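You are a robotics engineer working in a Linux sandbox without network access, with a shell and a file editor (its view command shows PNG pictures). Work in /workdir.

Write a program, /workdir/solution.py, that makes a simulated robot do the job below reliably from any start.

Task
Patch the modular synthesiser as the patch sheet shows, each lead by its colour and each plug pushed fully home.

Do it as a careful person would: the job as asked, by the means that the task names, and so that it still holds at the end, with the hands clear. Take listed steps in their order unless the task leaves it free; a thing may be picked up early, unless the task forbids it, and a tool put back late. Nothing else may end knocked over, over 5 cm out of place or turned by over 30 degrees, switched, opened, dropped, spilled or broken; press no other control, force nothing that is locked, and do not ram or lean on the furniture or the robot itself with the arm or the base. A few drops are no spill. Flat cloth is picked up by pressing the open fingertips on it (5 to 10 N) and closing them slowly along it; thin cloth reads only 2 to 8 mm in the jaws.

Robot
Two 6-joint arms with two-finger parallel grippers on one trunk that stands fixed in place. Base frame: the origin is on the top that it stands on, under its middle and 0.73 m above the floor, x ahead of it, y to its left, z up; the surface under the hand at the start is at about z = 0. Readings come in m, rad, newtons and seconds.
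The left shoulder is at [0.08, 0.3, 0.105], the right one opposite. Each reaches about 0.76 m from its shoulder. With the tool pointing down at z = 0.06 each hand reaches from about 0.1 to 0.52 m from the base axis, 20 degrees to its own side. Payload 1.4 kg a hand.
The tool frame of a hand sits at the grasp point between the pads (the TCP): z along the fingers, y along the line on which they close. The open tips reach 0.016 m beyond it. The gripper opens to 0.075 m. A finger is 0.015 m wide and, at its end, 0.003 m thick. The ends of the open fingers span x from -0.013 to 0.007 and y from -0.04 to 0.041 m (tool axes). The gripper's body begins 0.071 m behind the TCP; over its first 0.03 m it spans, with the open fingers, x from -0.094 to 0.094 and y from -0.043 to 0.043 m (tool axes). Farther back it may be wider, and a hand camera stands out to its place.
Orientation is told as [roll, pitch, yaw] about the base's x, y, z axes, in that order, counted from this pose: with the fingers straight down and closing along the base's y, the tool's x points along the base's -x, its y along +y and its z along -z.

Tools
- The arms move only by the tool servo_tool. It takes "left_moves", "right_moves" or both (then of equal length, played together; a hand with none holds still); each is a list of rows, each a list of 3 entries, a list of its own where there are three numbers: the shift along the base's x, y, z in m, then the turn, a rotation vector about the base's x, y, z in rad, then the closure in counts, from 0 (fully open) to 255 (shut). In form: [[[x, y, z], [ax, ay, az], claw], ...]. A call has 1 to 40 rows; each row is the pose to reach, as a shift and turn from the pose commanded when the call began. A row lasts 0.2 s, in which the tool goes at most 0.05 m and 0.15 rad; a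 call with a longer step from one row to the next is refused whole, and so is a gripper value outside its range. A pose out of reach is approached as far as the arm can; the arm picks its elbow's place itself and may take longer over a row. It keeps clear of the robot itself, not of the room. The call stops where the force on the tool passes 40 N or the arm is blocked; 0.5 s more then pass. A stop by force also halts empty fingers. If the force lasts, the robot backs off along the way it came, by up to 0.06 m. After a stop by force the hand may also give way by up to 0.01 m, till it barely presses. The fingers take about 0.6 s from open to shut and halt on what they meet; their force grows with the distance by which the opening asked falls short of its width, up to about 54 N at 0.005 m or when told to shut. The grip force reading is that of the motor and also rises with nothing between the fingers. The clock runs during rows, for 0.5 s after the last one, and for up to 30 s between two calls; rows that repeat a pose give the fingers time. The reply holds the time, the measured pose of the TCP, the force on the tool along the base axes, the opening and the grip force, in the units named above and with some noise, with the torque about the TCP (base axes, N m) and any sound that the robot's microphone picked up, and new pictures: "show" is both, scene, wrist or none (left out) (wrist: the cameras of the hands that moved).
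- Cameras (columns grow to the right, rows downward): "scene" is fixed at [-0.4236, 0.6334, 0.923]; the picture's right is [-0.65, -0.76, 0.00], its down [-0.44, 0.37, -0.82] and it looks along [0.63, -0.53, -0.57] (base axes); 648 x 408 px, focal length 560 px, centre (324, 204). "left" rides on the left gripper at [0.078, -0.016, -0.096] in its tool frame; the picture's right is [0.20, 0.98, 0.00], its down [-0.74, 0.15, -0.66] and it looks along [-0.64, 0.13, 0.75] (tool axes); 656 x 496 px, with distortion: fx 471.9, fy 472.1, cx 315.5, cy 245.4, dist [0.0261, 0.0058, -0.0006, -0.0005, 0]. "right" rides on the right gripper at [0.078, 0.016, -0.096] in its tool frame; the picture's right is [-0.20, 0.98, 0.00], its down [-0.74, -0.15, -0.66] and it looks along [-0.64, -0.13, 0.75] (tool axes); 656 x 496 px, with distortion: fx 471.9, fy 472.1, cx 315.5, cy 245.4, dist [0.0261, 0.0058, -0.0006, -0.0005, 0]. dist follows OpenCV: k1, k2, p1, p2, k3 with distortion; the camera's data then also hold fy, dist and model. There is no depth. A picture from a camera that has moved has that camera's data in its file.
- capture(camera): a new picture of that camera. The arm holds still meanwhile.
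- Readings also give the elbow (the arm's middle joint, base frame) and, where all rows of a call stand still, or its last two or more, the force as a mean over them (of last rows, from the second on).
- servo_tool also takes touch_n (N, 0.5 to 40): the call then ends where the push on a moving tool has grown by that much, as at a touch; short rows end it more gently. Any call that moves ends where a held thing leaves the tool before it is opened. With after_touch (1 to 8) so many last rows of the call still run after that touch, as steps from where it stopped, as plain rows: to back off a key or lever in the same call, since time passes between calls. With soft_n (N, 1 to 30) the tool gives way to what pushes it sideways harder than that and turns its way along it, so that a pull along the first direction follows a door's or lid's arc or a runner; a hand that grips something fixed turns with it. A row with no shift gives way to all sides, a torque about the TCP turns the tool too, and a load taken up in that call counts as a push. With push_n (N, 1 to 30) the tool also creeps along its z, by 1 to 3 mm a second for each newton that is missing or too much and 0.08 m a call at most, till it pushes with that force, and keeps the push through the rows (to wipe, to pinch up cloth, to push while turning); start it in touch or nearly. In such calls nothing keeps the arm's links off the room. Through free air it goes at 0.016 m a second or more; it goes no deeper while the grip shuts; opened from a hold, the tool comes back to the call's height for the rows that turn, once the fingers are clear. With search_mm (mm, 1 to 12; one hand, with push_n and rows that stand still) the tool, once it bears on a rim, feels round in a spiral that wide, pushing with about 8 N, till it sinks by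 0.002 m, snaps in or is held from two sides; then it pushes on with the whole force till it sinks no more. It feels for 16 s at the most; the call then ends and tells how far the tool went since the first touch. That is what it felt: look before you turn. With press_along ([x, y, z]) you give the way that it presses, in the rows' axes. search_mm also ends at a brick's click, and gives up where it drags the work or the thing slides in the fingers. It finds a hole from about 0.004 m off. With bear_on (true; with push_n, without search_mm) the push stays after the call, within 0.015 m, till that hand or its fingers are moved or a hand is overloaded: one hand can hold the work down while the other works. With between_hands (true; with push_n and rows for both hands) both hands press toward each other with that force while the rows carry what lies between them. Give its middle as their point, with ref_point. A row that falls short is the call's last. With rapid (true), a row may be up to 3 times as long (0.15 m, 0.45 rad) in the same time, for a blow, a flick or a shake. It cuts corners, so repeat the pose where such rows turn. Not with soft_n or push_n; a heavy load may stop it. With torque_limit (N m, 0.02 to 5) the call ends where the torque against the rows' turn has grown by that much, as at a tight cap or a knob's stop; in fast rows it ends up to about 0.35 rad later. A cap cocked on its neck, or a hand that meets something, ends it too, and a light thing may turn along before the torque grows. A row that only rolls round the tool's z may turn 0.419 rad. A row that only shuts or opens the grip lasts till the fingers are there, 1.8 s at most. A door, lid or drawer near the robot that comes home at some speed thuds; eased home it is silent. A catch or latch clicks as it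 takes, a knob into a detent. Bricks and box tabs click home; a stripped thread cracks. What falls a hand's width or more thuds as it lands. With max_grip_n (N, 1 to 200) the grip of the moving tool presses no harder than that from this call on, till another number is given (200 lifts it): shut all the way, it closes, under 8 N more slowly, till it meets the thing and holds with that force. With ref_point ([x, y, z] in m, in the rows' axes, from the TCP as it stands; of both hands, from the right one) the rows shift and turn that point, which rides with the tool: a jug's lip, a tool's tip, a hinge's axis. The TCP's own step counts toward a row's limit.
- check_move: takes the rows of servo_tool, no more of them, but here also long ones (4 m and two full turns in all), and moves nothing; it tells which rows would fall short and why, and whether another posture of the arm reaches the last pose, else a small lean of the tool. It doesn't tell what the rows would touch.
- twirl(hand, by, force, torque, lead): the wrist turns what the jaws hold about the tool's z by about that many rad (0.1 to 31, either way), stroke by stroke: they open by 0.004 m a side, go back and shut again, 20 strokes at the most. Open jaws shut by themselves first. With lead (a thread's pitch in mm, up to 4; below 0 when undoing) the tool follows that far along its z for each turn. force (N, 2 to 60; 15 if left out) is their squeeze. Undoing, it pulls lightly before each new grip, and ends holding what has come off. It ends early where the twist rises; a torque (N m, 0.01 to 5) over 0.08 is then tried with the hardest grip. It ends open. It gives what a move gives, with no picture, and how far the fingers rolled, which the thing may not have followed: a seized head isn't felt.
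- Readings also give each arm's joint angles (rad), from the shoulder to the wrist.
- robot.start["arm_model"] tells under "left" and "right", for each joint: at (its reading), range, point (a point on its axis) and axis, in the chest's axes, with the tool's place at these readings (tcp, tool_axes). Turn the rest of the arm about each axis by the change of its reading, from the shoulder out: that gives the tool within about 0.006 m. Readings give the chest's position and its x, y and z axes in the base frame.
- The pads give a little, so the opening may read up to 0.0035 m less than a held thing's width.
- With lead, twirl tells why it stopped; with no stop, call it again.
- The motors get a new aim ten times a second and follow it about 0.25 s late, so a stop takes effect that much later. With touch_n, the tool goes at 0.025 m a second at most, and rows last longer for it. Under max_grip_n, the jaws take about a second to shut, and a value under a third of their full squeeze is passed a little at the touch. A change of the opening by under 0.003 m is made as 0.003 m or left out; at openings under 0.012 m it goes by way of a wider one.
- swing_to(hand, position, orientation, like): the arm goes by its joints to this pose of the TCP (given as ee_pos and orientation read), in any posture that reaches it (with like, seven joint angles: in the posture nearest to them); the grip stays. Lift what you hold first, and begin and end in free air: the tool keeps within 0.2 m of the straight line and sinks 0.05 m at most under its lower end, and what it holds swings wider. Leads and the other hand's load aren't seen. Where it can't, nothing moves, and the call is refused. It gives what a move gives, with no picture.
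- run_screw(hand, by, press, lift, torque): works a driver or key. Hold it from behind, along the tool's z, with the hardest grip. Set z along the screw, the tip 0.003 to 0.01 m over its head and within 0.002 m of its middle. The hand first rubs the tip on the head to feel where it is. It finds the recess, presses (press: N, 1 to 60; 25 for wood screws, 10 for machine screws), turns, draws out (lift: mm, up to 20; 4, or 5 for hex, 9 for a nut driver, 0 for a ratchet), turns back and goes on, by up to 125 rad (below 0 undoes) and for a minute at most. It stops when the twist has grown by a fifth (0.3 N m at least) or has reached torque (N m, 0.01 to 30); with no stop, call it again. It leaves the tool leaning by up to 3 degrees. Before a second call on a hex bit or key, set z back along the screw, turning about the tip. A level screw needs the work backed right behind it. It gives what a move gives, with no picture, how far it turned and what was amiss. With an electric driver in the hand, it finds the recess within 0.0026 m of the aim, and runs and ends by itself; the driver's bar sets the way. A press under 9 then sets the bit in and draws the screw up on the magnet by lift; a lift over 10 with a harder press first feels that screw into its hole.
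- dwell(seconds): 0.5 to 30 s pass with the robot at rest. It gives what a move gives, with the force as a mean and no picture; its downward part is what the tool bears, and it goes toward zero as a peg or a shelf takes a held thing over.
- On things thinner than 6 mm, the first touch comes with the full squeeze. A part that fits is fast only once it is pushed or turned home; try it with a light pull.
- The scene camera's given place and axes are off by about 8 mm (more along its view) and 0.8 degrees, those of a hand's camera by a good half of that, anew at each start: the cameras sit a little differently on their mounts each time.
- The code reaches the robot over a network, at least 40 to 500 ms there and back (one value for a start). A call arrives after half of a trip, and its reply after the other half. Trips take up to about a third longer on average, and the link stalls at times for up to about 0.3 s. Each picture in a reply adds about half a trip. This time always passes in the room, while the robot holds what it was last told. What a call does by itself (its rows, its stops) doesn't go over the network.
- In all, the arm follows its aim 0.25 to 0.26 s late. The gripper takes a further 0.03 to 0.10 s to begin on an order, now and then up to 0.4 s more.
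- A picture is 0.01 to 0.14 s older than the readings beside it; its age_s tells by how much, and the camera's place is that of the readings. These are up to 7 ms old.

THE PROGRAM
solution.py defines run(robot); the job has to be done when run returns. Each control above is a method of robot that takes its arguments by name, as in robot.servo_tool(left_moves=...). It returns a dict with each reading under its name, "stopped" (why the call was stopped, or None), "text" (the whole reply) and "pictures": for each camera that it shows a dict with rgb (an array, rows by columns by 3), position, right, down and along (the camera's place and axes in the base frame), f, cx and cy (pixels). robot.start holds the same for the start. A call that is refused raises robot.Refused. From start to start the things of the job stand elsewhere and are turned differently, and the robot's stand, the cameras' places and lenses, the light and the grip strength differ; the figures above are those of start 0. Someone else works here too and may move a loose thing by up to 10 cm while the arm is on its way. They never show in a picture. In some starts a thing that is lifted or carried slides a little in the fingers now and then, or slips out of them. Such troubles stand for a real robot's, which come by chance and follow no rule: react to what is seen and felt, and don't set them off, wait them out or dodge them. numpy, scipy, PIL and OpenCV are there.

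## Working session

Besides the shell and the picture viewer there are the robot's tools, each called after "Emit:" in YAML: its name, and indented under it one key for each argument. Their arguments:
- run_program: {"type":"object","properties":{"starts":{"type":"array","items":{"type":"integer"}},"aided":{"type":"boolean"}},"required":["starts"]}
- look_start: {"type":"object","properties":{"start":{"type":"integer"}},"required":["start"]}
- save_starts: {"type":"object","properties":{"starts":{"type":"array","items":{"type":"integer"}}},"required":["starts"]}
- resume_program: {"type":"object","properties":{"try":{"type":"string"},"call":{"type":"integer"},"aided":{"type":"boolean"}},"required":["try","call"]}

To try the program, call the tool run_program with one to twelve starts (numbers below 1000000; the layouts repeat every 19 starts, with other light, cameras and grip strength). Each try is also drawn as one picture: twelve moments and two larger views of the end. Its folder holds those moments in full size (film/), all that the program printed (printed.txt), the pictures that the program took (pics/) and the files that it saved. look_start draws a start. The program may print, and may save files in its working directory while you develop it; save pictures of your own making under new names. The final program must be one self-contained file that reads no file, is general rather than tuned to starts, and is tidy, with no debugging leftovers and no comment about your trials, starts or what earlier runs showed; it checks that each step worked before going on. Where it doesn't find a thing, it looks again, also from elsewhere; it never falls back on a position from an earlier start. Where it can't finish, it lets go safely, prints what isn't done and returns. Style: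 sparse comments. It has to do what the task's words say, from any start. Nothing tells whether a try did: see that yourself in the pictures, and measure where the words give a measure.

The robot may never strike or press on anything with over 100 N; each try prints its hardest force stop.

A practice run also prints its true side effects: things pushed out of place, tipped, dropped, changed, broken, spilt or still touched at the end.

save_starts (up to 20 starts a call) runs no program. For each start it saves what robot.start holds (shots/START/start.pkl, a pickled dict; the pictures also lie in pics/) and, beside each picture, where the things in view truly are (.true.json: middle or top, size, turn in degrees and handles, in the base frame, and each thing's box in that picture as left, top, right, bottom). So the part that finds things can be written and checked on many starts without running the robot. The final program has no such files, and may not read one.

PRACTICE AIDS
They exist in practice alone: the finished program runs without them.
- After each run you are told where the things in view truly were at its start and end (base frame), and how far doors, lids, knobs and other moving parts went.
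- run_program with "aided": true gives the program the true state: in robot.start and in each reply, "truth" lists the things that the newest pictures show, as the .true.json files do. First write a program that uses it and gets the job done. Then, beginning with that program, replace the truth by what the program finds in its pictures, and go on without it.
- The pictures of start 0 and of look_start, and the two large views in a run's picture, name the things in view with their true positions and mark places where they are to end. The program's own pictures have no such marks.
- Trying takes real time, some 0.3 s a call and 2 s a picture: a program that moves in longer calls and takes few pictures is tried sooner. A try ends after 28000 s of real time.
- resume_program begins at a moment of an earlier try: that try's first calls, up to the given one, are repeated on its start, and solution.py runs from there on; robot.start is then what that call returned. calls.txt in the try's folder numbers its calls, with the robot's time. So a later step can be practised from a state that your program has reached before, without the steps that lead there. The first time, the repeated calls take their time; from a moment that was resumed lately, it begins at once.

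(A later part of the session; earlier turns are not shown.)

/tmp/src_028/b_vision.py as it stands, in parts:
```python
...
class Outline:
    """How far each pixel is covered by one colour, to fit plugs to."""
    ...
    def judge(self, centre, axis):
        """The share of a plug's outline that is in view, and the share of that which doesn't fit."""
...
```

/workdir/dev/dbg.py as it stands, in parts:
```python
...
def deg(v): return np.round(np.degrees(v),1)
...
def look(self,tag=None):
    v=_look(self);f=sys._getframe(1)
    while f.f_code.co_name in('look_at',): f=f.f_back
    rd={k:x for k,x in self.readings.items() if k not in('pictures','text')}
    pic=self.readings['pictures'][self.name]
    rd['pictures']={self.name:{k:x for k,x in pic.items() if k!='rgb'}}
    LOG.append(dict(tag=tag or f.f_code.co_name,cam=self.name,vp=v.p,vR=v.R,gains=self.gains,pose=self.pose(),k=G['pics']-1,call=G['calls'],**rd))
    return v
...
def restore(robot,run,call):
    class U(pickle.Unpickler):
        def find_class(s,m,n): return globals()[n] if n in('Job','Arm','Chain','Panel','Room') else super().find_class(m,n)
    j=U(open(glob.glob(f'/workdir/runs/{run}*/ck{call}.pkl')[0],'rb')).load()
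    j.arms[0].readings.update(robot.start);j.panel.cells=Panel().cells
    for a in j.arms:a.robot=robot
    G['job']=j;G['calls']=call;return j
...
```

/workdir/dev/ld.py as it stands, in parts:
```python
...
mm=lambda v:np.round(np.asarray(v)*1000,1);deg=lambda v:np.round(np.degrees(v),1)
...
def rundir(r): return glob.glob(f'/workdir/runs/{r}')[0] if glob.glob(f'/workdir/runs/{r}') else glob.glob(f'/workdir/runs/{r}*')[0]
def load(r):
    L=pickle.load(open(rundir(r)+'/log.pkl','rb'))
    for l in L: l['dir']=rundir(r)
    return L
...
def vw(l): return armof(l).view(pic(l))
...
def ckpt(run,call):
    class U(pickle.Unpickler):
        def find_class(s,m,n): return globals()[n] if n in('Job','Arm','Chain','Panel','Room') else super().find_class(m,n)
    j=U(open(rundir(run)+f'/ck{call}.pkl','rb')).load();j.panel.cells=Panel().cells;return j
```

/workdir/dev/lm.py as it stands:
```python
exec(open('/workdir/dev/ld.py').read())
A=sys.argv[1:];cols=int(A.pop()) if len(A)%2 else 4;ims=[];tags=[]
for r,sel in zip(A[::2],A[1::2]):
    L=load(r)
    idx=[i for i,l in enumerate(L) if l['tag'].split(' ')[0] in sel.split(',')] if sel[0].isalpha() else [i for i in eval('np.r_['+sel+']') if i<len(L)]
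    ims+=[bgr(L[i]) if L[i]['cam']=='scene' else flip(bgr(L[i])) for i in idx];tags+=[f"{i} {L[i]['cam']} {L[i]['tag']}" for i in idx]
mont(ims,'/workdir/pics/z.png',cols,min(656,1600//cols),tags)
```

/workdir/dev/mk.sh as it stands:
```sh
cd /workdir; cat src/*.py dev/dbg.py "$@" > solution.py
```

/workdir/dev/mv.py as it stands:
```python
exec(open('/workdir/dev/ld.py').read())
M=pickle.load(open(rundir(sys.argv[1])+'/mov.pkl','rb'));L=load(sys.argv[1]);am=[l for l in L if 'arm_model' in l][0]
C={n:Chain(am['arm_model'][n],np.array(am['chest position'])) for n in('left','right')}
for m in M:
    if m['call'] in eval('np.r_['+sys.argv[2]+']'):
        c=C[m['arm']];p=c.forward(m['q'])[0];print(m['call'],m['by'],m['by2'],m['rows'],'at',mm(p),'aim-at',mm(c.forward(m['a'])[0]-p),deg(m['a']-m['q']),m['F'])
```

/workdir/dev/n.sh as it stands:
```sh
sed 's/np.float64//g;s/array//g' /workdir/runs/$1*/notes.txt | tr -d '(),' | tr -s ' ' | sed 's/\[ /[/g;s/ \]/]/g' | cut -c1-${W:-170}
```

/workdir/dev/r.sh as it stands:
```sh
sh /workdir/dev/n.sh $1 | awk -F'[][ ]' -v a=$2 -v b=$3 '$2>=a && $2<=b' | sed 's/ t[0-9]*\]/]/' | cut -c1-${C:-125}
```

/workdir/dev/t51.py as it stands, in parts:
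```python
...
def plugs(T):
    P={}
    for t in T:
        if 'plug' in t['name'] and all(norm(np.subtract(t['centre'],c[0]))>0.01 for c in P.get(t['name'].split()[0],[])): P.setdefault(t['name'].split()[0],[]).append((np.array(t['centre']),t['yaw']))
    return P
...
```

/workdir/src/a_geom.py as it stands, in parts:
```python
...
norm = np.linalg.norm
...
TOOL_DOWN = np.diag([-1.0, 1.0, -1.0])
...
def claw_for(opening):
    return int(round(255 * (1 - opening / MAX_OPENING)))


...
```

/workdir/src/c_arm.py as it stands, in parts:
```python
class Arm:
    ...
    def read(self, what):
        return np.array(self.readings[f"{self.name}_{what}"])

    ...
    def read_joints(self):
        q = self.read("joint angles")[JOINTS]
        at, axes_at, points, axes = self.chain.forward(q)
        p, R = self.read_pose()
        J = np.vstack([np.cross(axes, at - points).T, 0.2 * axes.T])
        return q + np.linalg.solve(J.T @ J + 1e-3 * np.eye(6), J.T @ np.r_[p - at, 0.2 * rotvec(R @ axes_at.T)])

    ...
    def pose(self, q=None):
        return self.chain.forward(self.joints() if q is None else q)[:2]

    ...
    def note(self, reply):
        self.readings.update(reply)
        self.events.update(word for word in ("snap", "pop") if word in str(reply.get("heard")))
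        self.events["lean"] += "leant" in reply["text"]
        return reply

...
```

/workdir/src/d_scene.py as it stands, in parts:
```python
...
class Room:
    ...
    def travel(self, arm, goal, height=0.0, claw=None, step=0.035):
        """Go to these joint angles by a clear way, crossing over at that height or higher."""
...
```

```bash
cd /workdir; python3 dev/s.py 029_start27 029_start29 029_start34 | cut -c1-200
```

```text
== 029_start27 8 seated; 8 fails
45 red p21 f H76/2 l g10.6 (-0,19,73° t74) W (-5,23,34° t32) I0az30.... @1.0 v-5 P21 snap OK
82 red p32 f H60/0 l l l l g10.6 (-0,14,70° t56) W (-5,18,35° t34) I5az30.... @1.4 v-4 P15 snap OK
125 green p46 f H76/1 l g10.6 (-1,18,70° t76) W (-5,21,35° t34) I6az30.... @0.1 v-4 P15 snap OK
161 green p57 f f H84/3 l l l l l? g10.6 (10,15,65° t70) W (-1,24,26° t26) I14az11....... @0.4 v-4 P15 snap OK
214 yellow p75 f H60/3 retreat R1 FAIL
224 yellow p78 f H68/5 l l l l l? g0.0 R2 FAIL
248 yellow p85 f H76/4 l l l g0.0 R2 FAIL
267 yellow p92 R1 FAIL
271 yellow p93 f H76/4 l l g10.6 (1,21,78° t76) W (-3,25,30° t30 s28) I7az-9..... @0.1 v-4 P15 snap OK
312 yellow p106 f f H68/1 H60/0 H76/3 l l l l l? g10.6 (4,22,69° t68) W (-1,26,26° t26) I3az10....... @0.3 v-4 v-9 P15 snap OK
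371 blue p127 f H68/1 l g10.6 (1,19,61° t68) W (-4,24,30° t29) I10az-29... @0.4 v-4 P15 snap OK
405 blue p137 f f H76/2 l g10.6 (1,12,63° t60) W (-7,20,38° t37) I8az-30.... @0.2 v-5 P15 snap OK
441 purple p149 f f H76/3 l? g0.0 R4 FAIL
457 purple p154 f H76/2 H84/4 H68/3 R3 FAIL
467 purple p159 f H76/2 H76-none R1 FAIL
475 purple p163 H84/6 l? g0.0 R0 FAIL
== 029_start29 5 seated; 8 fails
47 red p22 f H68-none R1 FAIL
53 red p25 f H68/3 l g10.8 (3,18,62° t70) W (-2,24,29° t28) I0az30.... @0.2 v-4 P15 snap OK
89 red p36 f H68/1 l g10.6 (2,16,64° t58) W (-4,20,32° t29) I5az30.... @0.4 v-5 P21 snap OK
124 green p47 f H68/1 l g10.6 (1,16,61° t70) W (-4,23,32° t29) I6az29..... @0.9 v-4 P28 pull pull pull pull (-3,21,32° t29) I6az9..... stir... @0.2 v-4 P21 snap OK
197 green p70 f R1 FAIL
201 green p72 f R0 FAIL
205 green p74 f R0 FAIL
209 green p76 unplug g10.6 <pop> pull (-2,16,30° t28) I6az29...... @0.4 v-3 v-8 P15 snap OK
263 green p86 f f H84/2 l g10.6 (2,9,60° t66) W (-8,16,42° t42) W (-8,15,39° t38) I14az9...... @0.9 v-3 v-9 P15 snap OK
312 yellow p103 f H60/2 l g9.6 (-4,22,61° t60) W (-4,21,36° t36) laid R2 FAIL
338 yellow p110 f H32/0 l l g10.8 (-1,16,45° t44) W (-5,18,26° t24) I7az1..... @0.4 v-5 P21 snap OK
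380 yellow p123 f4 H84/11 retreat R1 FAIL
395 yellow p129 f H68/9 l? g0.0 R1 FAIL
408 yellow p133 f H92/14 l g9.7 laid R0 FAIL
== 029_start34 5 seated; 8 fails
61 red p28 f12 R0 FAIL
81 red p38 f12 R0 FAIL
101 red p48 f12 R0 FAIL
121 red p58 H-120/11 l? g0.0 R1 FAIL
132 red p60 f12 R1 FAIL
152 red p70 f8 R0 FAIL
165 green p76 f H76/1 l g10.6 (-4,17,74° t77) TRAVEL W (-6,18,36° t33 s29) I6az20...... @0.4 v-4 P15 snap OK
205 green p89 f H46/0 l g10.6 (6,10,61° t58) W (-4,18,28° t26) I14az-0.... @0.8 v-5 P15 snap OK
239 yellow p100 f H60/2 retreat R1 FAIL
249 yellow p103 f H76/3 l g10.3 (-1,20,78° t76) W (-4,22,30° t30) I7az-10..... @0.9 v-4 P15 snap OK
287 yellow p115 f H60/1 H76/1 l g10.6 (0,16,59° t61) W (-4,21,30° t30) I3az-10.... @0.1 v-4 P15 snap OK
323 blue p127 f H60/0 l g10.6 (-0,17,62° t61) W (-5,22,29° t28) I10az-30.... @0.2 v-6 P15 snap OK
359 blue p138 f H60/1 l g20.9 R1 FAIL
```

```bash
cd /workdir; C=170 sh dev/r.sh 029_start27 75 92 | grep -v "CHECK\|FAIL\|refind"| head -34; C=170 sh dev/r.sh 029_start27 149 164 | grep -v "CHECK\|FAIL\|refind" | head -24; python3 dev/lm.py 029_start27 76,79,80,81,82,83,149,150,151,152,156,161 4
```

```text
[75 c217] find yellow [658.3 -271.7 5.8] True [[697.9 -263.6 5.8] 88.8 0.0 [658.5 -271.5 5.8] 92.9 0.0] []
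[76 c219] hover x cost 3.19 60 [0.47 0.34 -0.81] [382.2 -267.7 -46.2] [7.2 -0.1 0.] 101.5 0.0
[76 c219] true [0.665 -0.283 0.006] -170 90 [0.0 0.012]
[76 c219] true [0.707 -0.276 0.006] -170 90 [0.0 0.012]
[76 c221] retreat
[78 c226] find yellow [705.1 -263.7 5.8] True [[700.8 -264.1 5.8] 102.5 0.0 [656. -272.2 5.8] 106.8 0.0] []
[79 c228] hover x cost 4.64 68 [0.32 0.5 -0.8] [380.4 -268.6 -46.2] [3.5 0.4 0.] 104.5 0.0
[79 c228] true [0.66 -0.283 0.006] -167 90 [0.0 0.012]
[79 c228] true [0.707 -0.276 0.006] -170 90 [0.0 0.012]
[80 c232] low [6. -1.3 1.4] 0.1 0.0 [5.2 -1.9 1.3]
[80 c232] true [0.661 -0.283 0.006] -166 90 [-0.001 0.013]
[80 c232] true [0.707 -0.276 0.006] -170 90 [0.0 0.012]
[81 c235] low [5.3 -1.9 1.5] -0.4 0.0 [12.2 -3.5 1.7]
[81 c235] true [0.66 -0.283 0.006] -166 90 [0.0 0.012]
[81 c235] true [0.707 -0.276 0.006] -170 90 [0.0 0.012]
[82 c238] low [5.3 -1.9 0.6] 0.3 0.0 [-1.8 -1.4 1.2]
[82 c238] true [0.66 -0.283 0.006] -166 90 [0.0 0.012]
[82 c238] true [0.707 -0.276 0.006] -170 90 [0.0 0.012]
[83 c241] low [4.2 -2.3 0.9] -0.5 0.0 [10. -2.7 1.9]
[83 c241] true [0.66 -0.282 0.006] -166 90 [0.0 0.012]
[83 c241] true [0.707 -0.276 0.006] -170 90 [0.0 0.012]
[83 c243] low None [11.9 -3.6 -0.2]
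[83 c243] true [0.66 -0.281 0.006] -166 90 [0.0 0.012]
[83 c243] true [0.707 -0.276 0.006] -170 90 [0.0 0.012]
[83 c244] gripped p=[700.9 -265.7 18.2] z=[0.58 0.25 -0.77] F=[4.8 -1.8 -0.1] open=0.0 gf=38.8
[83 c244] true [0.66 -0.281 0.006] -166 90 [0.0 0.012]
[83 c244] true [0.714 -0.275 0.006] -172 90 [0.0 0.012]
[85 c250] find yellow [704.3 -259. 5.8] True [[707. -263.6 5.8] 93.8 0.0 [656.2 -270.5 5.8] 110.5 0.0] []
[86 c252] hover x cost 3.807 76 [0.21 0.5 -0.84] [333.7 -275.2 -46.2] [0.8 0.9 0.] 108.2 0.0
[86 c252] true [0.66 -0.281 0.006] -166 90 [0.0 0.012]
[86 c252] true [0.713 -0.275 0.006] -172 90 [0.0 0.012]
[87 c256] low [4.4 -1.1 3.3] -2.4 0.0 [1.1 -0.8 2.5]
[87 c256] true [0.66 -0.281 0.006] -166 90 [0.0 0.012]
[88 c259] low [4.2 -1. 3.2] -2.3 0.0 [3. -3.3 3.]
[149 c444] find purple [634.9 355.7 5.8] True [] [[667.7 353. 42.]
[150 c446] find purple [667.7 353. 42.] True [[647.3 352.9 5.8] -87.6 0.0] [[573.4 318.6 58.8]]
[151 c448] hover x cost 2.656 76 [0.23 -0.34 -0.91] [279.4 348.4 -46.2] [12.4 5.3 0.] -85.1 0.0
[151 c448] true [0.652 0.339 0.006] -173 90 [0.0 0.012]
[151 c448] true [0.693 0.345 0.006] -173 90 [0.0 0.012]
[152 c452] low None [7.8 2.6 4.1]
[152 c452] true [0.649 0.339 0.006] -175 90 [-0.002 0.014]
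[152 c452] true [0.694 0.345 0.006] -174 90 [-0.001 0.013]
[152 c453] gripped p=[655.3 361. 16.8] z=[0.41 -0.13 -0.9] F=[0.3 0.4 1.6] open=0.0 gf=38.7
[152 c453] true [0.647 0.339 0.006] -174 90 [0.0 0.012]
[152 c453] true [0.694 0.345 0.006] -174 90 [0.0 0.012]
[154 c459] find purple [659.7 358.2 5.8] True [[683.6 365.5 8.3] -86.7 0.0 [633.5 358.3 7.] -87.2 0.0] []
[155 c461] hover x cost 2.212 76 [0.23 -0.34 -0.91] [277. 368.9 5.2] [30.7 13.2 50.3] -85.4 0.0
[155 c461] true [0.647 0.339 0.006] -174 90 [0.0 0.012]
[155 c461] true [0.7 0.346 0.006] -170 90 [0.0 0.012]
[156 c463] hover x cost 4.163 84 [0.09 -0.5 -0.86] [283.2 357.3 -46.2] [5. -12.2 -51.4] -76.7 0.0
[156 c463] true [0.647 0.339 0.006] -174 90 [0.0 0.012]
[156 c463] true [0.7 0.346 0.006] -170 90 [0.0 0.012]
[157 c465] hover x cost 2.739 68 [0.37 -0.17 -0.91] [301.3 367.8 -46.2] [19. 8.6 0.] -77.7 0.0
[157 c465] true [0.647 0.339 0.006] -174 90 [0.0 0.012]
[157 c465] true [0.7 0.346 0.006] -170 90 [0.0 0.012]
[159 c469] find purple [688.3 367.9 5.8] True [[631.6 359.9 5.8] -75.8 0.0 [683.3 367.8 5.8] -73.0 0.0] []
[160 c471] hover x cost 1.905 76 [0.24 -0.17 -0.96] [262.7 359.3 -36.] [15.2 5.4 10.2] -83.8 0.0
[160 c471] true [0.647 0.339 0.006] -174 90 [0.0 0.012]
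```

View /workdir/pics/z.png

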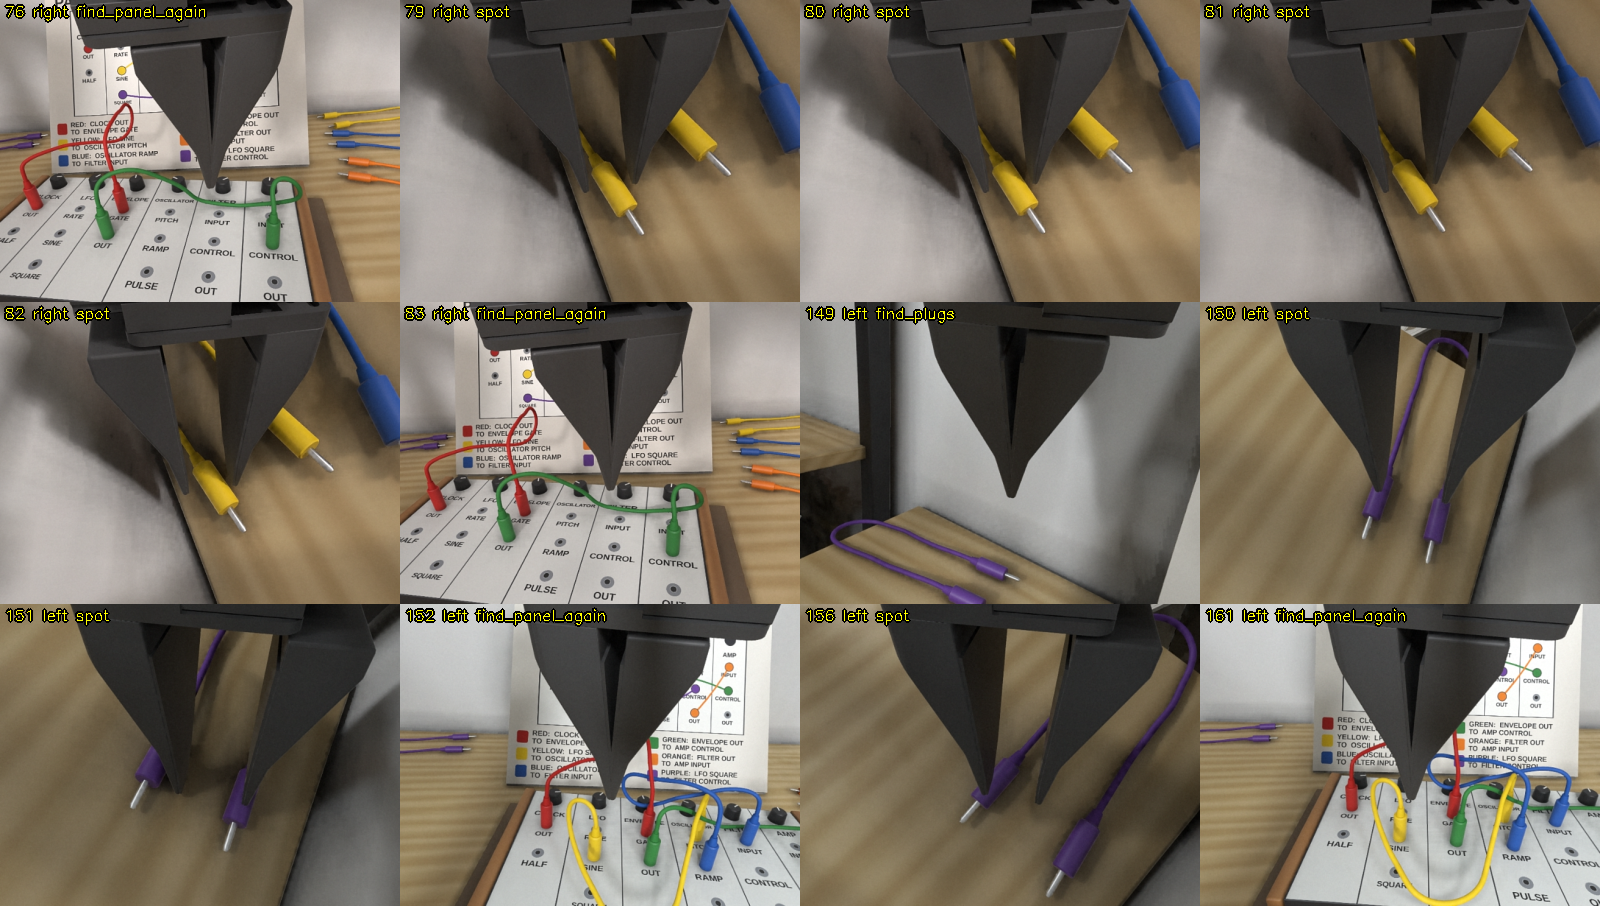

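```bash
cd /workdir; python3 dev/mv.py 029_start27 448:454,219:222,228:236,252:264 | cut -c1-150;  python3 - <<'E'
exec(open('/workdir/dev/ld.py').read())
M=pickle.load(open(rundir('029_start27')+'/mov.pkl','rb'));j=ckpt('029_start27',441)
for m in M:
    if m['call'] in (448,449,450,451,219,231,255): print(m['call'],deg(m['q']-j.arms[m['arm']=='right'].offsets))
print(j.room.table)
E
```

```text
220 bring pick 5 at [ 694.1 -268.2   18.6] aim-at [-4.4 -0.2 -6.2] [-0.1 -1.5  4.1 -1.2 -0.3 -0.4] [-2.   1.1  3.3]
221 creep adjust 13 at [ 692.5 -266.3   16.7] aim-at [-25.1  -0.4 -47.1] [ 0.1  1.1  4.8  3.2  2.1 -0.5] [-1.2  0.3  5.5]
229 bring pick 3 at [ 698.  -270.6   37. ] aim-at [-0.7  2.3 -4.6] [ 0.1  1.  -1.   0.6 -0.5 -0.4] [-8.8  1.6 -0.9]
230 creep adjust 4 at [ 697.6 -270.4   28.2] aim-at [-0.3  3.4  2.3] [ 0.3 -1.   1.6 -1.1  0.2  0.3] [ 6.8 -1.9  0.3]
231 creep pick 6 at [ 697.4 -269.9   16.2] aim-at [-0.6  4.2 -2. ] [ 0.5 -0.5  1.2 -0.8  0.5  0.4] [ 5.2 -1.9  1.3]
233 creep pick 3 at [ 697.3 -269.5   16.7] aim-at [-2.1  5.4  3.7] [ 0.5 -0.9  0.9  0.2  0.3  0.5] [ 5.6 -1.4  0.3]
234 creep pick 3 at [ 698.  -269.    16.7] aim-at [-1.6  8.  -2.6] [ 0.8 -0.4  1.2 -0.7  0.4  0.4] [12.2 -3.5  1.7]
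253 bring pick 4 at [ 652.1 -276.1   39.2] aim-at [-0.8  1.9 -6.7] [ 0.2  0.6  0.1 -0.   0.2  0.3] [ 5.3 -2.3  0.9]
254 creep adjust 4 at [ 650.1 -274.4   26.6] aim-at [1.  1.5 3.7] [ 0.2 -0.7  0.6 -0.6  0.4  0.3] [ 4.8 -2.4  0.1]
255 creep pick 4 at [ 651.8 -274.6   18.8] aim-at [ -1.7   1.4 -10.2] [ 0.1  0.7  0.7 -0.6  0.1  0.1] [ 1.1 -0.8  2.5]
257 creep pick 2 at [ 651.  -273.9   19.6] aim-at [1.8 3.  8.2] [ 0.3 -0.8 -0.1 -0.2  0.1  0. ] [-3.2  0.  -1.7]
258 creep pick 3 at [ 651.5 -273.9   18.8] aim-at [-1.   5.8 -9.4] [ 0.7  0.6  0.6 -0.7  0.5  0.2] [ 3.  -3.3  3. ]
260 creep pick 2 at [ 651.8 -271.3   21.6] aim-at [1.4 0.9 7.2] [ 0.1 -0.6 -0.4  0.2  0.2 -0.1] [ 7.1 -1.4 -1. ]
261 creep pick 3 at [ 651.8 -271.7   19.2] aim-at [-0.4  4.  -2.7] [ 0.4 -0.   0.6 -0.6  0.2  0.2] [ 7.7 -3.2  3. ]
263 grip pick 3 at [ 654.2 -271.    17.5] aim-at [-2.8  3.3 -6.5] [0.4 0.4 0.1 0.6 0.6 0.1] [ 1.6 -1.   1.2]
449 bring pick 4 at [654.9 361.3  41.8] aim-at [-0.4 -0.5 -8.4] [ 0.1  1.6 -1.7  1.1  0.1  0. ] [9.1 2.5 1.5]
450 creep adjust 5 at [652.6 360.8  29.4] aim-at [ 1.7 -0.8  2.3] [ 0.1  0.2 -0.8  0.2 -0.1 -0.1] [0.7 0.  0.8]
451 creep pick 6 at [657.7 361.1  20.9] aim-at [ -3.9  -1.6 -15.4] [ 0.2  1.8 -0.9  1.3  0.5 -0.1] [7.8 2.6 4.1]
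453 grip pick 3 at [655.3 361.   16.8] aim-at [ -1.5  -1.5 -14.1] [ 0.2  1.6 -0.5  0.2  0.3 -0.1] [0.3 0.4 1.6]
231 [-6.8 65.3 41.2 40.4 72.1 95.5]
255 [-7.9 57.2 53.  41.7 71.2 79.4]
449 [-12.1  62.9  34.   57.2  75.9  91.5]
450 [-12.1  61.3  39.9  53.   76.1  91.7]
451 [-12.1  61.1  42.8  48.8  75.6  91.9]
(array([0.7196, 0.0397, 0.    ]), array([[ 0.9998, -0.0175,  0.    ],
       [ 0.0175,  0.9998,  0.    ],
       [ 0.    ,  0.    ,  1.    ]]), np.float64(0.4635))
```

```bash
cd /workdir; cat > dev/t52.py <<'E'
exec(open('/workdir/dev/ld.py').read())
L=load(sys.argv[1]);col=sys.argv[2]
for i in eval('np.r_['+sys.argv[3]+']'):
    l=L[i];v=vw(l);p,R=l['pose'];o=Outline(v,col);P,H=o.plugs(0*v.hand)
    print(i,l['tag'],'tcp',mm(p).round(),R[:,2].round(2),'F',l[l['cam']+'_contact_force'],*[f"| {mm(c).round()} tool {mm((c-p)@R).round()} rise {deg(np.arcsin(a[2])):.0f} {np.round(o.judge(c,a),2)}" for c,a in P],'hints',*[mm(h).round() for h in H])
E
python3 dev/t52.py 029_start27 purple 148:152,153:157,158:161
```

```text
148 find_plugs tcp [570. 331. 126.] [ 0.36  0.07 -0.93] F [-8.1, 0.3, -2.7] hints [668. 353.  42.] [713. 394.   6.] [716. 361.  42.]
149 find_plugs tcp [589. 309. 128.] [ 0.43  0.19 -0.88] F [11.6, 0.4, 4.9] | [666. 365. -15.] tool [-14.  20. 171.] rise 5 [1.   0.02] hints [573. 319.  59.]
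150 spot tcp [630. 356.  54.] [ 0.35 -0.15 -0.92] F [7.7, 1.3, 1.1] | [664. 364. -11.] tool [-16. -13.  71.] rise 14 [0.86 0.02] | [624. 358. -11.] tool [-17.  25.  58.] rise 6 [0.77 0.02] hints
151 spot tcp [658. 361.  21.] [ 0.43 -0.13 -0.89] F [7.8, 2.6, 4.1] hints [680. 357.   6.] [636. 351.   6.]
153 find_plugs tcp [569. 345.  99.] [ 0.49  0.04 -0.87] F [10.5, 1.6, 2.5] | [634. 358.   7.] tool [-12.   8. 112.] rise 3 [1. 0.] | [684. 366.   8.] tool [-56.  11. 136.] rise 4 [0.98 0.  ] hints
154 spot tcp [618. 369.  68.] [ 0.35 -0.23 -0.91] F [-3.2, 0.0, -0.2] | [664. 372.  57.] tool [ -8. -39.  25.] rise 2 [1.   0.02] hints [667. 357. 110.]
155 spot tcp [629. 375.  84.] [ 0.42 -0.11 -0.9 ] F [6.5, 2.1, 1.5] | [675. 363.  -9.] tool [  0.  -2. 105.] rise -4 [1. 0.] | [623. 356.  -8.] tool [ 6. 45. 83.] rise 0 [1. 0.] hints
156 spot tcp [642. 366.  41.] [ 0.31 -0.24 -0.92] F [6.7, 2.1, 1.2] | [688. 368.   6.] tool [  9. -34.  46.] rise -3 [1. 0.] | [636. 360.   5.] tool [-13.  13.  32.] rise -4 [0.83 0.  ] hints
158 find_plugs tcp [590. 373.  96.] [ 0.49 -0.04 -0.87] F [8.3, 1.0, 3.4] | [633. 360.   5.] tool [  7. -10. 101.] rise -6 [1. 0.] | [685. 368.   5.] tool [-37.   5. 126.] rise -4 [1. 0.] hints
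159 spot tcp [620. 364.  64.] [ 0.26 -0.15 -0.95] F [-9.8, -3.2, -1.3] | [698. 373.  21.] tool [ 10. -66.  60.] rise 11 [0.97 0.02] | [647. 365.  16.] tool [ -3. -17.  52.] rise 6 [0.86 0.01] hints
160 spot tcp [621. 370.  54.] [ 0.46 -0.2  -0.87] F [12.4, 3.1, 0.4] hints [640. 352.   6.] [599. 347.   6.]
```

```bash
cd /workdir; python3 dev/lm.py 029_start27 153,154,155,159 4; python3 dev/mv.py 029_start27 458:472 | cut -c1-150; python3 - <<'E'
exec(open('/workdir/dev/ld.py').read())
L=load('029_start27')
for i in (149,150,153,154,155,156,159,160): print(i,L[i]['t'],L[i]['pictures']['left']['age_s'],mm(L[i]['left_ee_pos']),deg(L[i]['left_joint angles']))
E
```

```text
458 travel look_at 16 at [569.4 345.1  99.1] aim-at [ 0.6 -3.1  4.4] [ 0.2 -0.7  0.3 -0.4 -0.3  0.5] [10.5  1.6  2.5]
460 travel hover 14 at [618.5 368.8  67.9] aim-at [-1.5 -1.9 -7. ] [ 0.2  0.9 -0.6  0.9  0.4  1.4] [-3.2  0.  -0.2]
462 travel hover 2 at [629.2 374.6  84. ] aim-at [15.7  0.4 32.1] [ 0.7 -1.4 -2.9 -1.9  1.5  1. ] [6.5 2.1 1.5]
464 travel hover 6 at [642.5 365.6  40.6] aim-at [ 7.7  0.8 15.6] [  0.6   3.7 -11.1   5.6   1.8   0.9] [6.7 2.1 1.2]
466 travel look_at 24 at [254.2 113.2 176.4] aim-at [ 5.3  2.9 14. ] [-2.  -0.8 -2.3  0.8 -1.9 -3. ] [ 3.7 -3.3  3.2]
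468 travel look_at 18 at [590.1 372.7  96.2] aim-at [7.1 0.6 7.3] [-0.6  3.5 -7.9  4.6 -2.4 -1. ] [8.3 1.  3.4]
470 travel hover 18 at [619.8 363.5  63.9] aim-at [1.6 2.7 3.5] [-0.   2.1 -5.   2.8  0.6  0.8] [-9.8 -3.2 -1.3]
149 829.8 0.035 [602.7 292.7 137.7] [  2.4  50.2   0.   32.2  67.5 100.5  19.7]
150 835.7 0.05 [643.5 341.6  65.4] [-12.4  58.2   0.   39.   60.5  75.5  88.7]
153 860.5 0.029 [585.7 331.2 109.7] [-3.5 37.2  0.  62.1 47.3 89.  -2.6]
154 867.7 0.023 [632.1 355.3  77.7] [-15.1  66.1   0.   20.8  72.6  70.3  73.5]
155 872.2 0.045 [643.  360.3  95.5] [-13.8  56.5   0.   35.7  61.1  76.5  78.5]
156 876.7 0.025 [656.4 350.5  52.2] [-13.9  64.5   0.   31.2  65.9  70.6 110.6]
159 898.4 0.04 [634.1 348.9  74.2] [-12.9  62.9   0.   26.3  74.2  76.6  99.3]
160 902.1 0.047 [635.  356.8  65.6] [-15.4  51.    0.   55.2  46.   69.7  78.2]
```

View /workdir/pics/z.png

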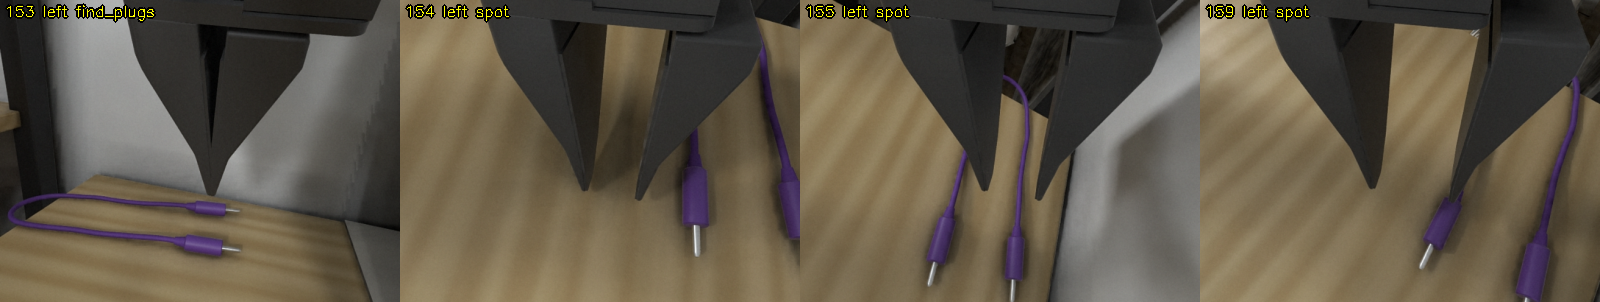

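```bash
cd /workdir; cat > dev/x32.py <<'E'
def main(robot):
    j=restore(robot,'029_start27',45);G['colour']='purple';a=j.arms[0]
    M=pickle.load(open('/workdir/runs/029_start27/mov.pkl','rb'))
    for c in (458,460,462,464,470,448):
        m=[m for m in M if m['call']==c][0]
        j.room.travel(a,m['a'],0.06,claw_for(0.028))
        for k in range(4):
            v=a.look();P=Outline(v,'purple').plugs(0*v.hand)[0]
            print(c,a.readings['t'],mm(a.pose()[0]),deg(a.read_joints()[1:4]),a.read('contact_force'),[mm(p).round() for p,_ in P])
            if k==2: a.note(robot.dwell(seconds=2))
E
sh dev/mk.sh dev/x32.py
```

```text
(no output)
```

Emit:
resume_program:
  try: "029_start27"
  call: 45

```text
start 27: the program ran to its end; ended at 131 s after 30 calls; force stops 0; side effects: none; picture: runs/030_start27/film.png
truly, at the start (base frame, m): red patch lead middle [0.584, 0.445, 0.005]; red patch plug middle [0.565, 0.344, 0.006], turned 179.0 degrees; red patch plug middle [0.608, 0.345, 0.006], turned -177.0 degrees; yellow patch lead middle [0.703, -0.379, 0.003]; yellow patch plug middle [0.665, -0.283, 0.006], turned -170.0 degrees; yellow patch plug middle [0.707, -0.276, 0.006], turned -170.0 degrees; blue patch lead middle [0.587, -0.363, 0.003]; blue patch plug middle [0.583, -0.261, 0.006], turned 171.0 degrees; blue patch plug middle [0.625, -0.267, 0.006], turned 171.0 degrees; green patch lead middle [0.548, 0.423, 0.003]; orange patch lead middle [0.473, -0.345, 0.003]; orange patch plug middle [0.489, -0.244, 0.006], turned 159.0 degrees; orange patch plug middle [0.528, -0.258, 0.006], turned 159.0 degrees; purple patch lead middle [0.66, 0.441, 0.003]; purple patch plug middle [0.652, 0.339, 0.006], turned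 -173.0 degrees; purple patch plug middle [0.693, 0.345, 0.006], turned -173.0 degrees
truly, at the end (base frame, m): red patch lead middle [0.585, 0.445, 0.005]; red patch plug middle [0.565, 0.344, 0.006], turned 179.0 degrees; red patch plug middle [0.61, 0.345, 0.006], turned -178.0 degrees; yellow patch lead middle [0.703, -0.379, 0.003]; yellow patch plug middle [0.665, -0.283, 0.006], turned -170.0 degrees; yellow patch plug middle [0.707, -0.276, 0.006], turned -170.0 degrees; blue patch lead middle [0.587, -0.363, 0.003]; blue patch plug middle [0.583, -0.261, 0.006], turned 171.0 degrees; blue patch plug middle [0.625, -0.267, 0.006], turned 171.0 degrees; green patch lead middle [0.548, 0.423, 0.003]; green patch plug middle [0.483, 0.343, 0.006], turned 153.0 degrees; green patch plug middle [0.521, 0.324, 0.006], turned 152.0 degrees; orange patch lead middle [0.473, -0.345, 0.003]; orange patch plug middle [0.489, -0.244, 0.006], turned 159.0 degrees; orange patch plug middle [0.528, -0.258, 0.006], turned 159.0 degrees; purple patch lead middle [0.66, 0.441, 0.003]
 -1.3  -3.5] [array([636., 357.,   3.]), array([678., 364.,   3.])]
458 84.8 [567.2 344.2 105.8] [36.1 62.7 47.4] [-11.7  -1.3  -3.5] [array([636., 357.,   4.]), array([677., 364.,   3.])]
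458 90.7 [567.5 344.  106.2] [36.1 62.6 47.4] [-5.5  0.9 -1.2] [array([637., 358.,   4.]), array([677., 363.,   4.])]
460 95.4 [617.  363.5  57.6] [67.3 20.6 73.3] [-6.8 -0.6 -0.7] [array([705., 376.,  54.]), array([666., 370.,  48.])]
460 95.4 [617.  363.5  57.6] [67.3 20.6 73.3] [-6.8 -0.6 -0.7] [array([698., 374.,  46.]), array([658., 367.,  43.])]
460 95.4 [617.  363.5  57.6] [67.3 20.6 73.3] [-6.8 -0.6 -0.7] [array([698., 374.,  47.]), array([658., 368.,  43.])]
460 102.0 [604.6 359.9  27.3] [67.5 26.4 72.3] [10.   2.6 -0.5] [array([684., 369.,  10.]), array([644., 364.,   8.])]
462 104.4 [634.1 370.9  87. ] [56.7 34.7 60.9] [6.  2.5 2.4] [array([667., 363.,  -6.]), array([627., 357.,  -7.])]
462 104.4 [634.1 370.9  87. ] [56.7 34.7 60.9] [6.  2.5 2.4] [array([681., 366.,  15.]), array([640., 360.,  14.])]
462 104.4 [634.1 370.9  87. ] [56.7 34.7 60.9] [6.  2.5 2.4] [array([681., 366.,  15.]), array([640., 360.,  14.])]
462 110.7 [634.5 370.1  79.1] [57.2 35.5 60.2] [12.1  4.   1.4] [array([680., 366.,   7.]), array([639., 360.,   5.])]
464 113.8 [641.5 361.3  42.7] [64.4 30.9 66.7] [-1.6  0.2 -0.5] [array([682., 369.,   4.]), array([641., 362.,   5.])]
464 113.8 [641.5 361.3  42.7] [64.4 30.9 66.7] [-1.6  0.2 -0.5] [array([682., 369.,   4.]), array([641., 362.,   5.])]
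464 113.8 [641.5 361.3  42.7] [64.4 30.9 66.7] [-1.6  0.2 -0.5] [array([682., 368.,   4.]), array([641., 362.,   4.])]
464 120.8 [641.6 361.4  42.7] [64.4 30.8 66.8] [-1.5 -0.7 -0.2] [array([682., 368.,   4.]), array([641., 362.,   5.])]
470 123.3 [631.6 368.6  59.6] [65.2 23.4 72.8] [-26.4  -4.   -3.5] [array([702., 371.,  40.]), array([661., 365.,  35.])]
470 123.3 [631.6 368.6  59.6] [65.2 23.4 72.8] [-26.4  -4.   -3.5] [array([696., 370.,  32.]), array([654., 364.,  31.])]
470 123.3 [631.6 368.6  59.6] [65.2 23.4 72.8] [-26.4  -4.   -3.5] [array([696., 370.,  32.]), array([654., 364.,  31.])]
470 130.7 [624.4 367.1  38.7] [66.  25.9 72.7] [9.  3.1 0.3] [array([687., 368.,   7.]), array([645., 362.,   9.])]
Traceback (most recent call last):
  File "solution.py", line 1754, in run
    try: main(Counting(robot))
         ~~~~^^^^^^^^^^^^^^^^^
  File "solution.py", line 1762, in main
    m=[m for m in M if m['call']==c][0]
      ~~~~~~~~~~~~~~~~~~~~~~~~~~~~~~^^^
IndexError: list index out of range
```

```bash
cd /workdir; cat runs/030*/notes.txt | cut -c1-200 | head; cat > dev/t53.py <<'E'
exec(open('/workdir/dev/ld.py').read())
E=[];tags=[]
for r in sorted(glob.glob(f'/workdir/runs/{sys.argv[1]}*')):
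    L=[l for l in load(r.split('/')[-1]) if l['cam']!='scene'];X={'left':[],'right':[]}
    for l in L:
        c=l['cam'];R=Rotation.from_euler('xyz',l[c+'_orientation']).as_matrix()@TOOL_DOWN;l['e']=R.T@(np.array(l['pictures'][c]['position'])-l[c+'_ee_pos']);X[c].append(l['e']);l['R']=R
    for l in L: E.append((deg(l[l['cam']+'_joint angles'][3]),*mm(l['R']@(l['e']-np.median(X[l['cam']],0)))));tags.append(l['tag'])
    print(mm(np.median(X['left'],0)),end=' ')
E=np.array(E);d=norm(E[:,1:],axis=1);tags=np.array(tags);print(l['pictures'])
for lo,hi in((0,25),(25,32),(32,40),(40,50),(50,65),(65,90),(90,120),(120,180)):
    k=(E[:,0]>=lo)&(E[:,0]<hi)
    if k.any(): print(lo,k.sum(),np.percentile(d[k],[50,90,100]).round(1))
for t in set(tags): k=tags==t;print(t,k.sum(),np.percentile(d[k],[50,90,99,100]).round(1),E[k,3].mean().round(2))
E
python3 dev/t53.py 029
```

```text
[20 c75 t131] Traceback (most recent call last):
  File "solution.py", line 1754, in run
    try: main(Counting(robot))
         ~~~~^^^^^^^^^^^^^^^^^
  File "solution.py", line 1762, in main
    m=[m for m in M if m['call']==c][0]
      ~~~~~~~~~~~~~~~~~~~~~~~~~~~~~~^^^
IndexError: list index out of range

[ 78.2 -17.2 -97. ] [ 79.  -15.7 -97.8] [ 77.5 -15.1 -97.1] [ 77.  -16.5 -96.9] [ 78.2 -17.1 -97.1] {'right': {'position': array([ 0.0633, -0.0342,  0.2599]), 'right': array([-0.0946,  0.99  ,  0.1047]), 'down': array([ 0.467 , -0.0488,  0.8829]), 'along': array([ 0.8792,  0.1324, -0.4577]), 'f': 471.9, 'cx': 315.5, 'cy': 245.4, 'fy': 472.1, 'dist': array([ 0.0261,  0.0058, -0.0006, -0.0005,  0.    ]), 'model': 'radial', 'age_s': 0.031}}
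0 5 [2.5 6.  7.2]
25 4 [2.2 3.2 3.7]
32 8 [1.3 3.  6.2]
40 31 [0.9 1.6 2. ]
50 49 [0.5 1.2 3.3]
65 258 [0.6 1.2 2.3]
90 383 [0.7 1.6 2.6]
120 89 [1.3 2.4 3.2]
find_plugs 126 [0.6 1.3 3.7 6.2] -0.07
insert 238 [0.5 0.9 1.2 1.8] -0.02
glance 70 [0.8 1.4 1.9 2.2] -0.05
find_panel_again 40 [0.7 1.2 1.8 2. ] -0.15
wipe 44 [0.5 0.9 1.1 1.1] 0.05
spot 173 [1.1 2.3 3.4 7.2] -0.05
grip_seated 2 [1.  1.6 1.7 1.7] -0.6
find_leads 26 [0.4 0.9 1.3 1.4] 0.1
read_patch 13 [0.9 1.3 1.4 1.4] 0.18
see_hold 92 [1.3 1.9 2.5 2.8] 0.07
take_cable 3 [0.7 0.9 0.9 0.9] -0.2
```

```bash
cd /workdir; python3 - <<'E'
exec(open('/workdir/dev/ld.py').read())
L=load('030')
for l in L[4:12]+L[16:]:
    p=l['pictures']['left'];R=Rotation.from_euler('xyz',l['left_orientation']).as_matrix()@TOOL_DOWN
    print(l['t'],mm(p['position']),mm(l['left_ee_pos']+R@[0.078,-0.016,-0.096]),p['along'],p['age_s'],deg(l['left_joint angles'])[[1,3,4]])
E
tail -12 runs/030*/calls.txt | cut -c1-150
```

```text
95.4 [599.5 296.4 174.2] [600.3 297.4 176.1] [ 0.2267  0.4391 -0.8694] 0.045 [67.3 20.6 73.3]
95.4 [598.3 295.6 149.2] [600.3 297.4 176.1] [ 0.1622  0.4222 -0.8919] 0.034 [67.3 20.6 73.3]
95.4 [598.3 295.6 148.9] [600.3 297.4 176.1] [ 0.1616  0.4221 -0.8921] 0.033 [67.3 20.6 73.3]
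102.0 [598.2 295.6 149.1] [597.9 296.8 148. ] [ 0.1617  0.4221 -0.892 ] 0.043 [67.6 26.4 72.3]
104.4 [612.8 287.8 190.7] [611.7 289.7 197.8] [ 0.2654  0.5505 -0.7915] 0.045 [56.7 34.8 60.8]
104.4 [613.2 287.9 191.3] [611.7 289.7 197.8] [ 0.2712  0.5516 -0.7887] 0.037 [56.7 34.8 60.8]
104.4 [613.2 287.8 191.4] [611.7 289.7 197.8] [ 0.2713  0.5516 -0.7887] 0.039 [56.7 34.8 60.8]
110.7 [613.1 287.6 191.6] [613.  289.  190.2] [ 0.2716  0.5516 -0.7886] 0.029 [57.2 35.4 60.3]
123.3 [649.  302.8 182.5] [650.6 304.1 184.8] [-0.0673  0.4086 -0.9103] 0.045 [65.2 23.4 72.8]
123.3 [650.1 303.7 164.4] [650.6 304.1 184.8] [-0.1023  0.3983 -0.9116] 0.027 [65.2 23.4 72.8]
123.3 [650.1 303.7 164.5] [650.6 304.1 184.8] [-0.1022  0.3983 -0.9116] 0.036 [65.2 23.4 72.8]
130.7 [650.  303.6 164.8] [650.  304.9 163.7] [-0.102   0.3984 -0.9116] 0.022 [66.  25.9 72.7]
64 113.8 s servo_tool
65 114.1 s capture
66 115.5 s capture
67 116.9 s capture
68 120.8 s dwell
69 121.0 s capture
70 123.3 s servo_tool
71 123.6 s capture
72 125.8 s capture
73 127.0 s capture
74 130.7 s dwell
75 131.0 s capture
```

```bash
cd /workdir; (C=150 sh dev/r.sh 029_start29 57 70;C=170 sh dev/r.sh 029_start29 104 108; C=170 sh dev/r.sh 029_start29 123 137 ) | grep -v "CHECK\|FAIL\|refind\|true\| off " | cut -d' ' -f1,3-; python3 dev/lm.py 029_start29 22,57,58,69,85,105,107,122,125,129,130,134 4
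```

```text
[57 landed [0.4 0.8 -2.3] [2.3 -4.2 2.9]
[58 press 15 [0.1 2.4 11.3]
[58 press 21 [-0.1 2.7 18.6]
[58 press 26 [-1.2 1.4 23.7]
[58 press 28 [1.6 0.9 25.2]
[59 pull 10
[59 pull 14
[59 pull 18
[59 pull 22
[60 insert green 6 az 8.7 tip [11. 0.1 44.]
[65 stir
[68 landed [0.1 -0.2 -1.6] [0. -0.5 1.6]
[69 press 15 [1.4 -0.4 12.3]
[69 press 21 [1.8 -0.2 14.7]
[69 said ['heard: snap']
[69 press 26 [1.8 -0.6 24.3]
[69 OK real 496.1 cpu 46.11
[70 find green [350.3 270.3 0.] True [[527. 234.9 6.4] 26.1 0.0] []
[104 hover x cost 1.856 60 [0.47 0.34 -0.81] [315.4 -258.9 -43.3] [0.6 -4.4 2.7] 96.5 0.0
[105 low [-2.2 -0.9 3.2] -3.9 0.0 [6. -0.5 1.2]
[105 gripped p=[665.5 -251. 21.1] z=[0.38 0.46 -0.8] F=[-3.3 1. 0.2] open=0.0096 gf=52.9
[107 wipe 0.0 [5. 16.1] 26 found [-1. 1.1 -1.5]
[107 wiped [-2.5 -9.7 -2.2] 6.1 [2.8 -2.4 2.2] 5.4 0.0106
[108 laid -90 [1.9 -0.7 3.6]
[123 find yellow [328.5 -207.7 0.] True [] []
[124 find yellow [386.1 -270. 0.] True [] [[477.7 -49.9 5.8]]
[125 find yellow [477.7 -49.9 5.8] True [] [[527.2 -212.9 22.]]
[126 find yellow [527.2 -212.9 22.] True [[538.3 -211.8 14.] -49.5 0.0] []
[127 hover x cost 10.52 84 [0.07 -0.77 -0.64] [185.8 -233.1 -42.] [6.2 2.4 -3.9] -61.1 0.0
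[127 retreat
[129 find yellow [544.4 -209.3 10.] True [[540.5 -211.5 13.2] -54.3 0.0] []
[130 hover x cost 9.221 68 [0.24 -0.77 -0.6] [185.7 -235.2 -41.6] [3.7 -0.9 -2.8] -64.5 0.0
[131 low None [-4.2 -7.8 9.1]
[131 gripped p=[538.2 -220.9 29.8] z=[0.83 0.13 -0.54] F=[-5.4 -6.4 9.1] open=0.0 gf=40.8
[133 find yellow [544.2 -212.4 10.4] True [[540.2 -212.8 13.6] -47.3 0.0] []
[134 hover x cost 13.52 92 [-0.02 -0.77 -0.64] [185.6 -235.7 -42.] [4.2 1.2 -3.6] -59.0 0.0
[135 low [0.2 5.6 4.] -6.9 0.0 [-4.1 -1.9 4.3]
[135 gripped p=[538.5 -214.1 19.7] z=[0.71 0.33 -0.63] F=[-0.1 -1. 3.8] open=0.0097 gf=52.9
[135 laid 90 [0.8 0.8 5.7]
```

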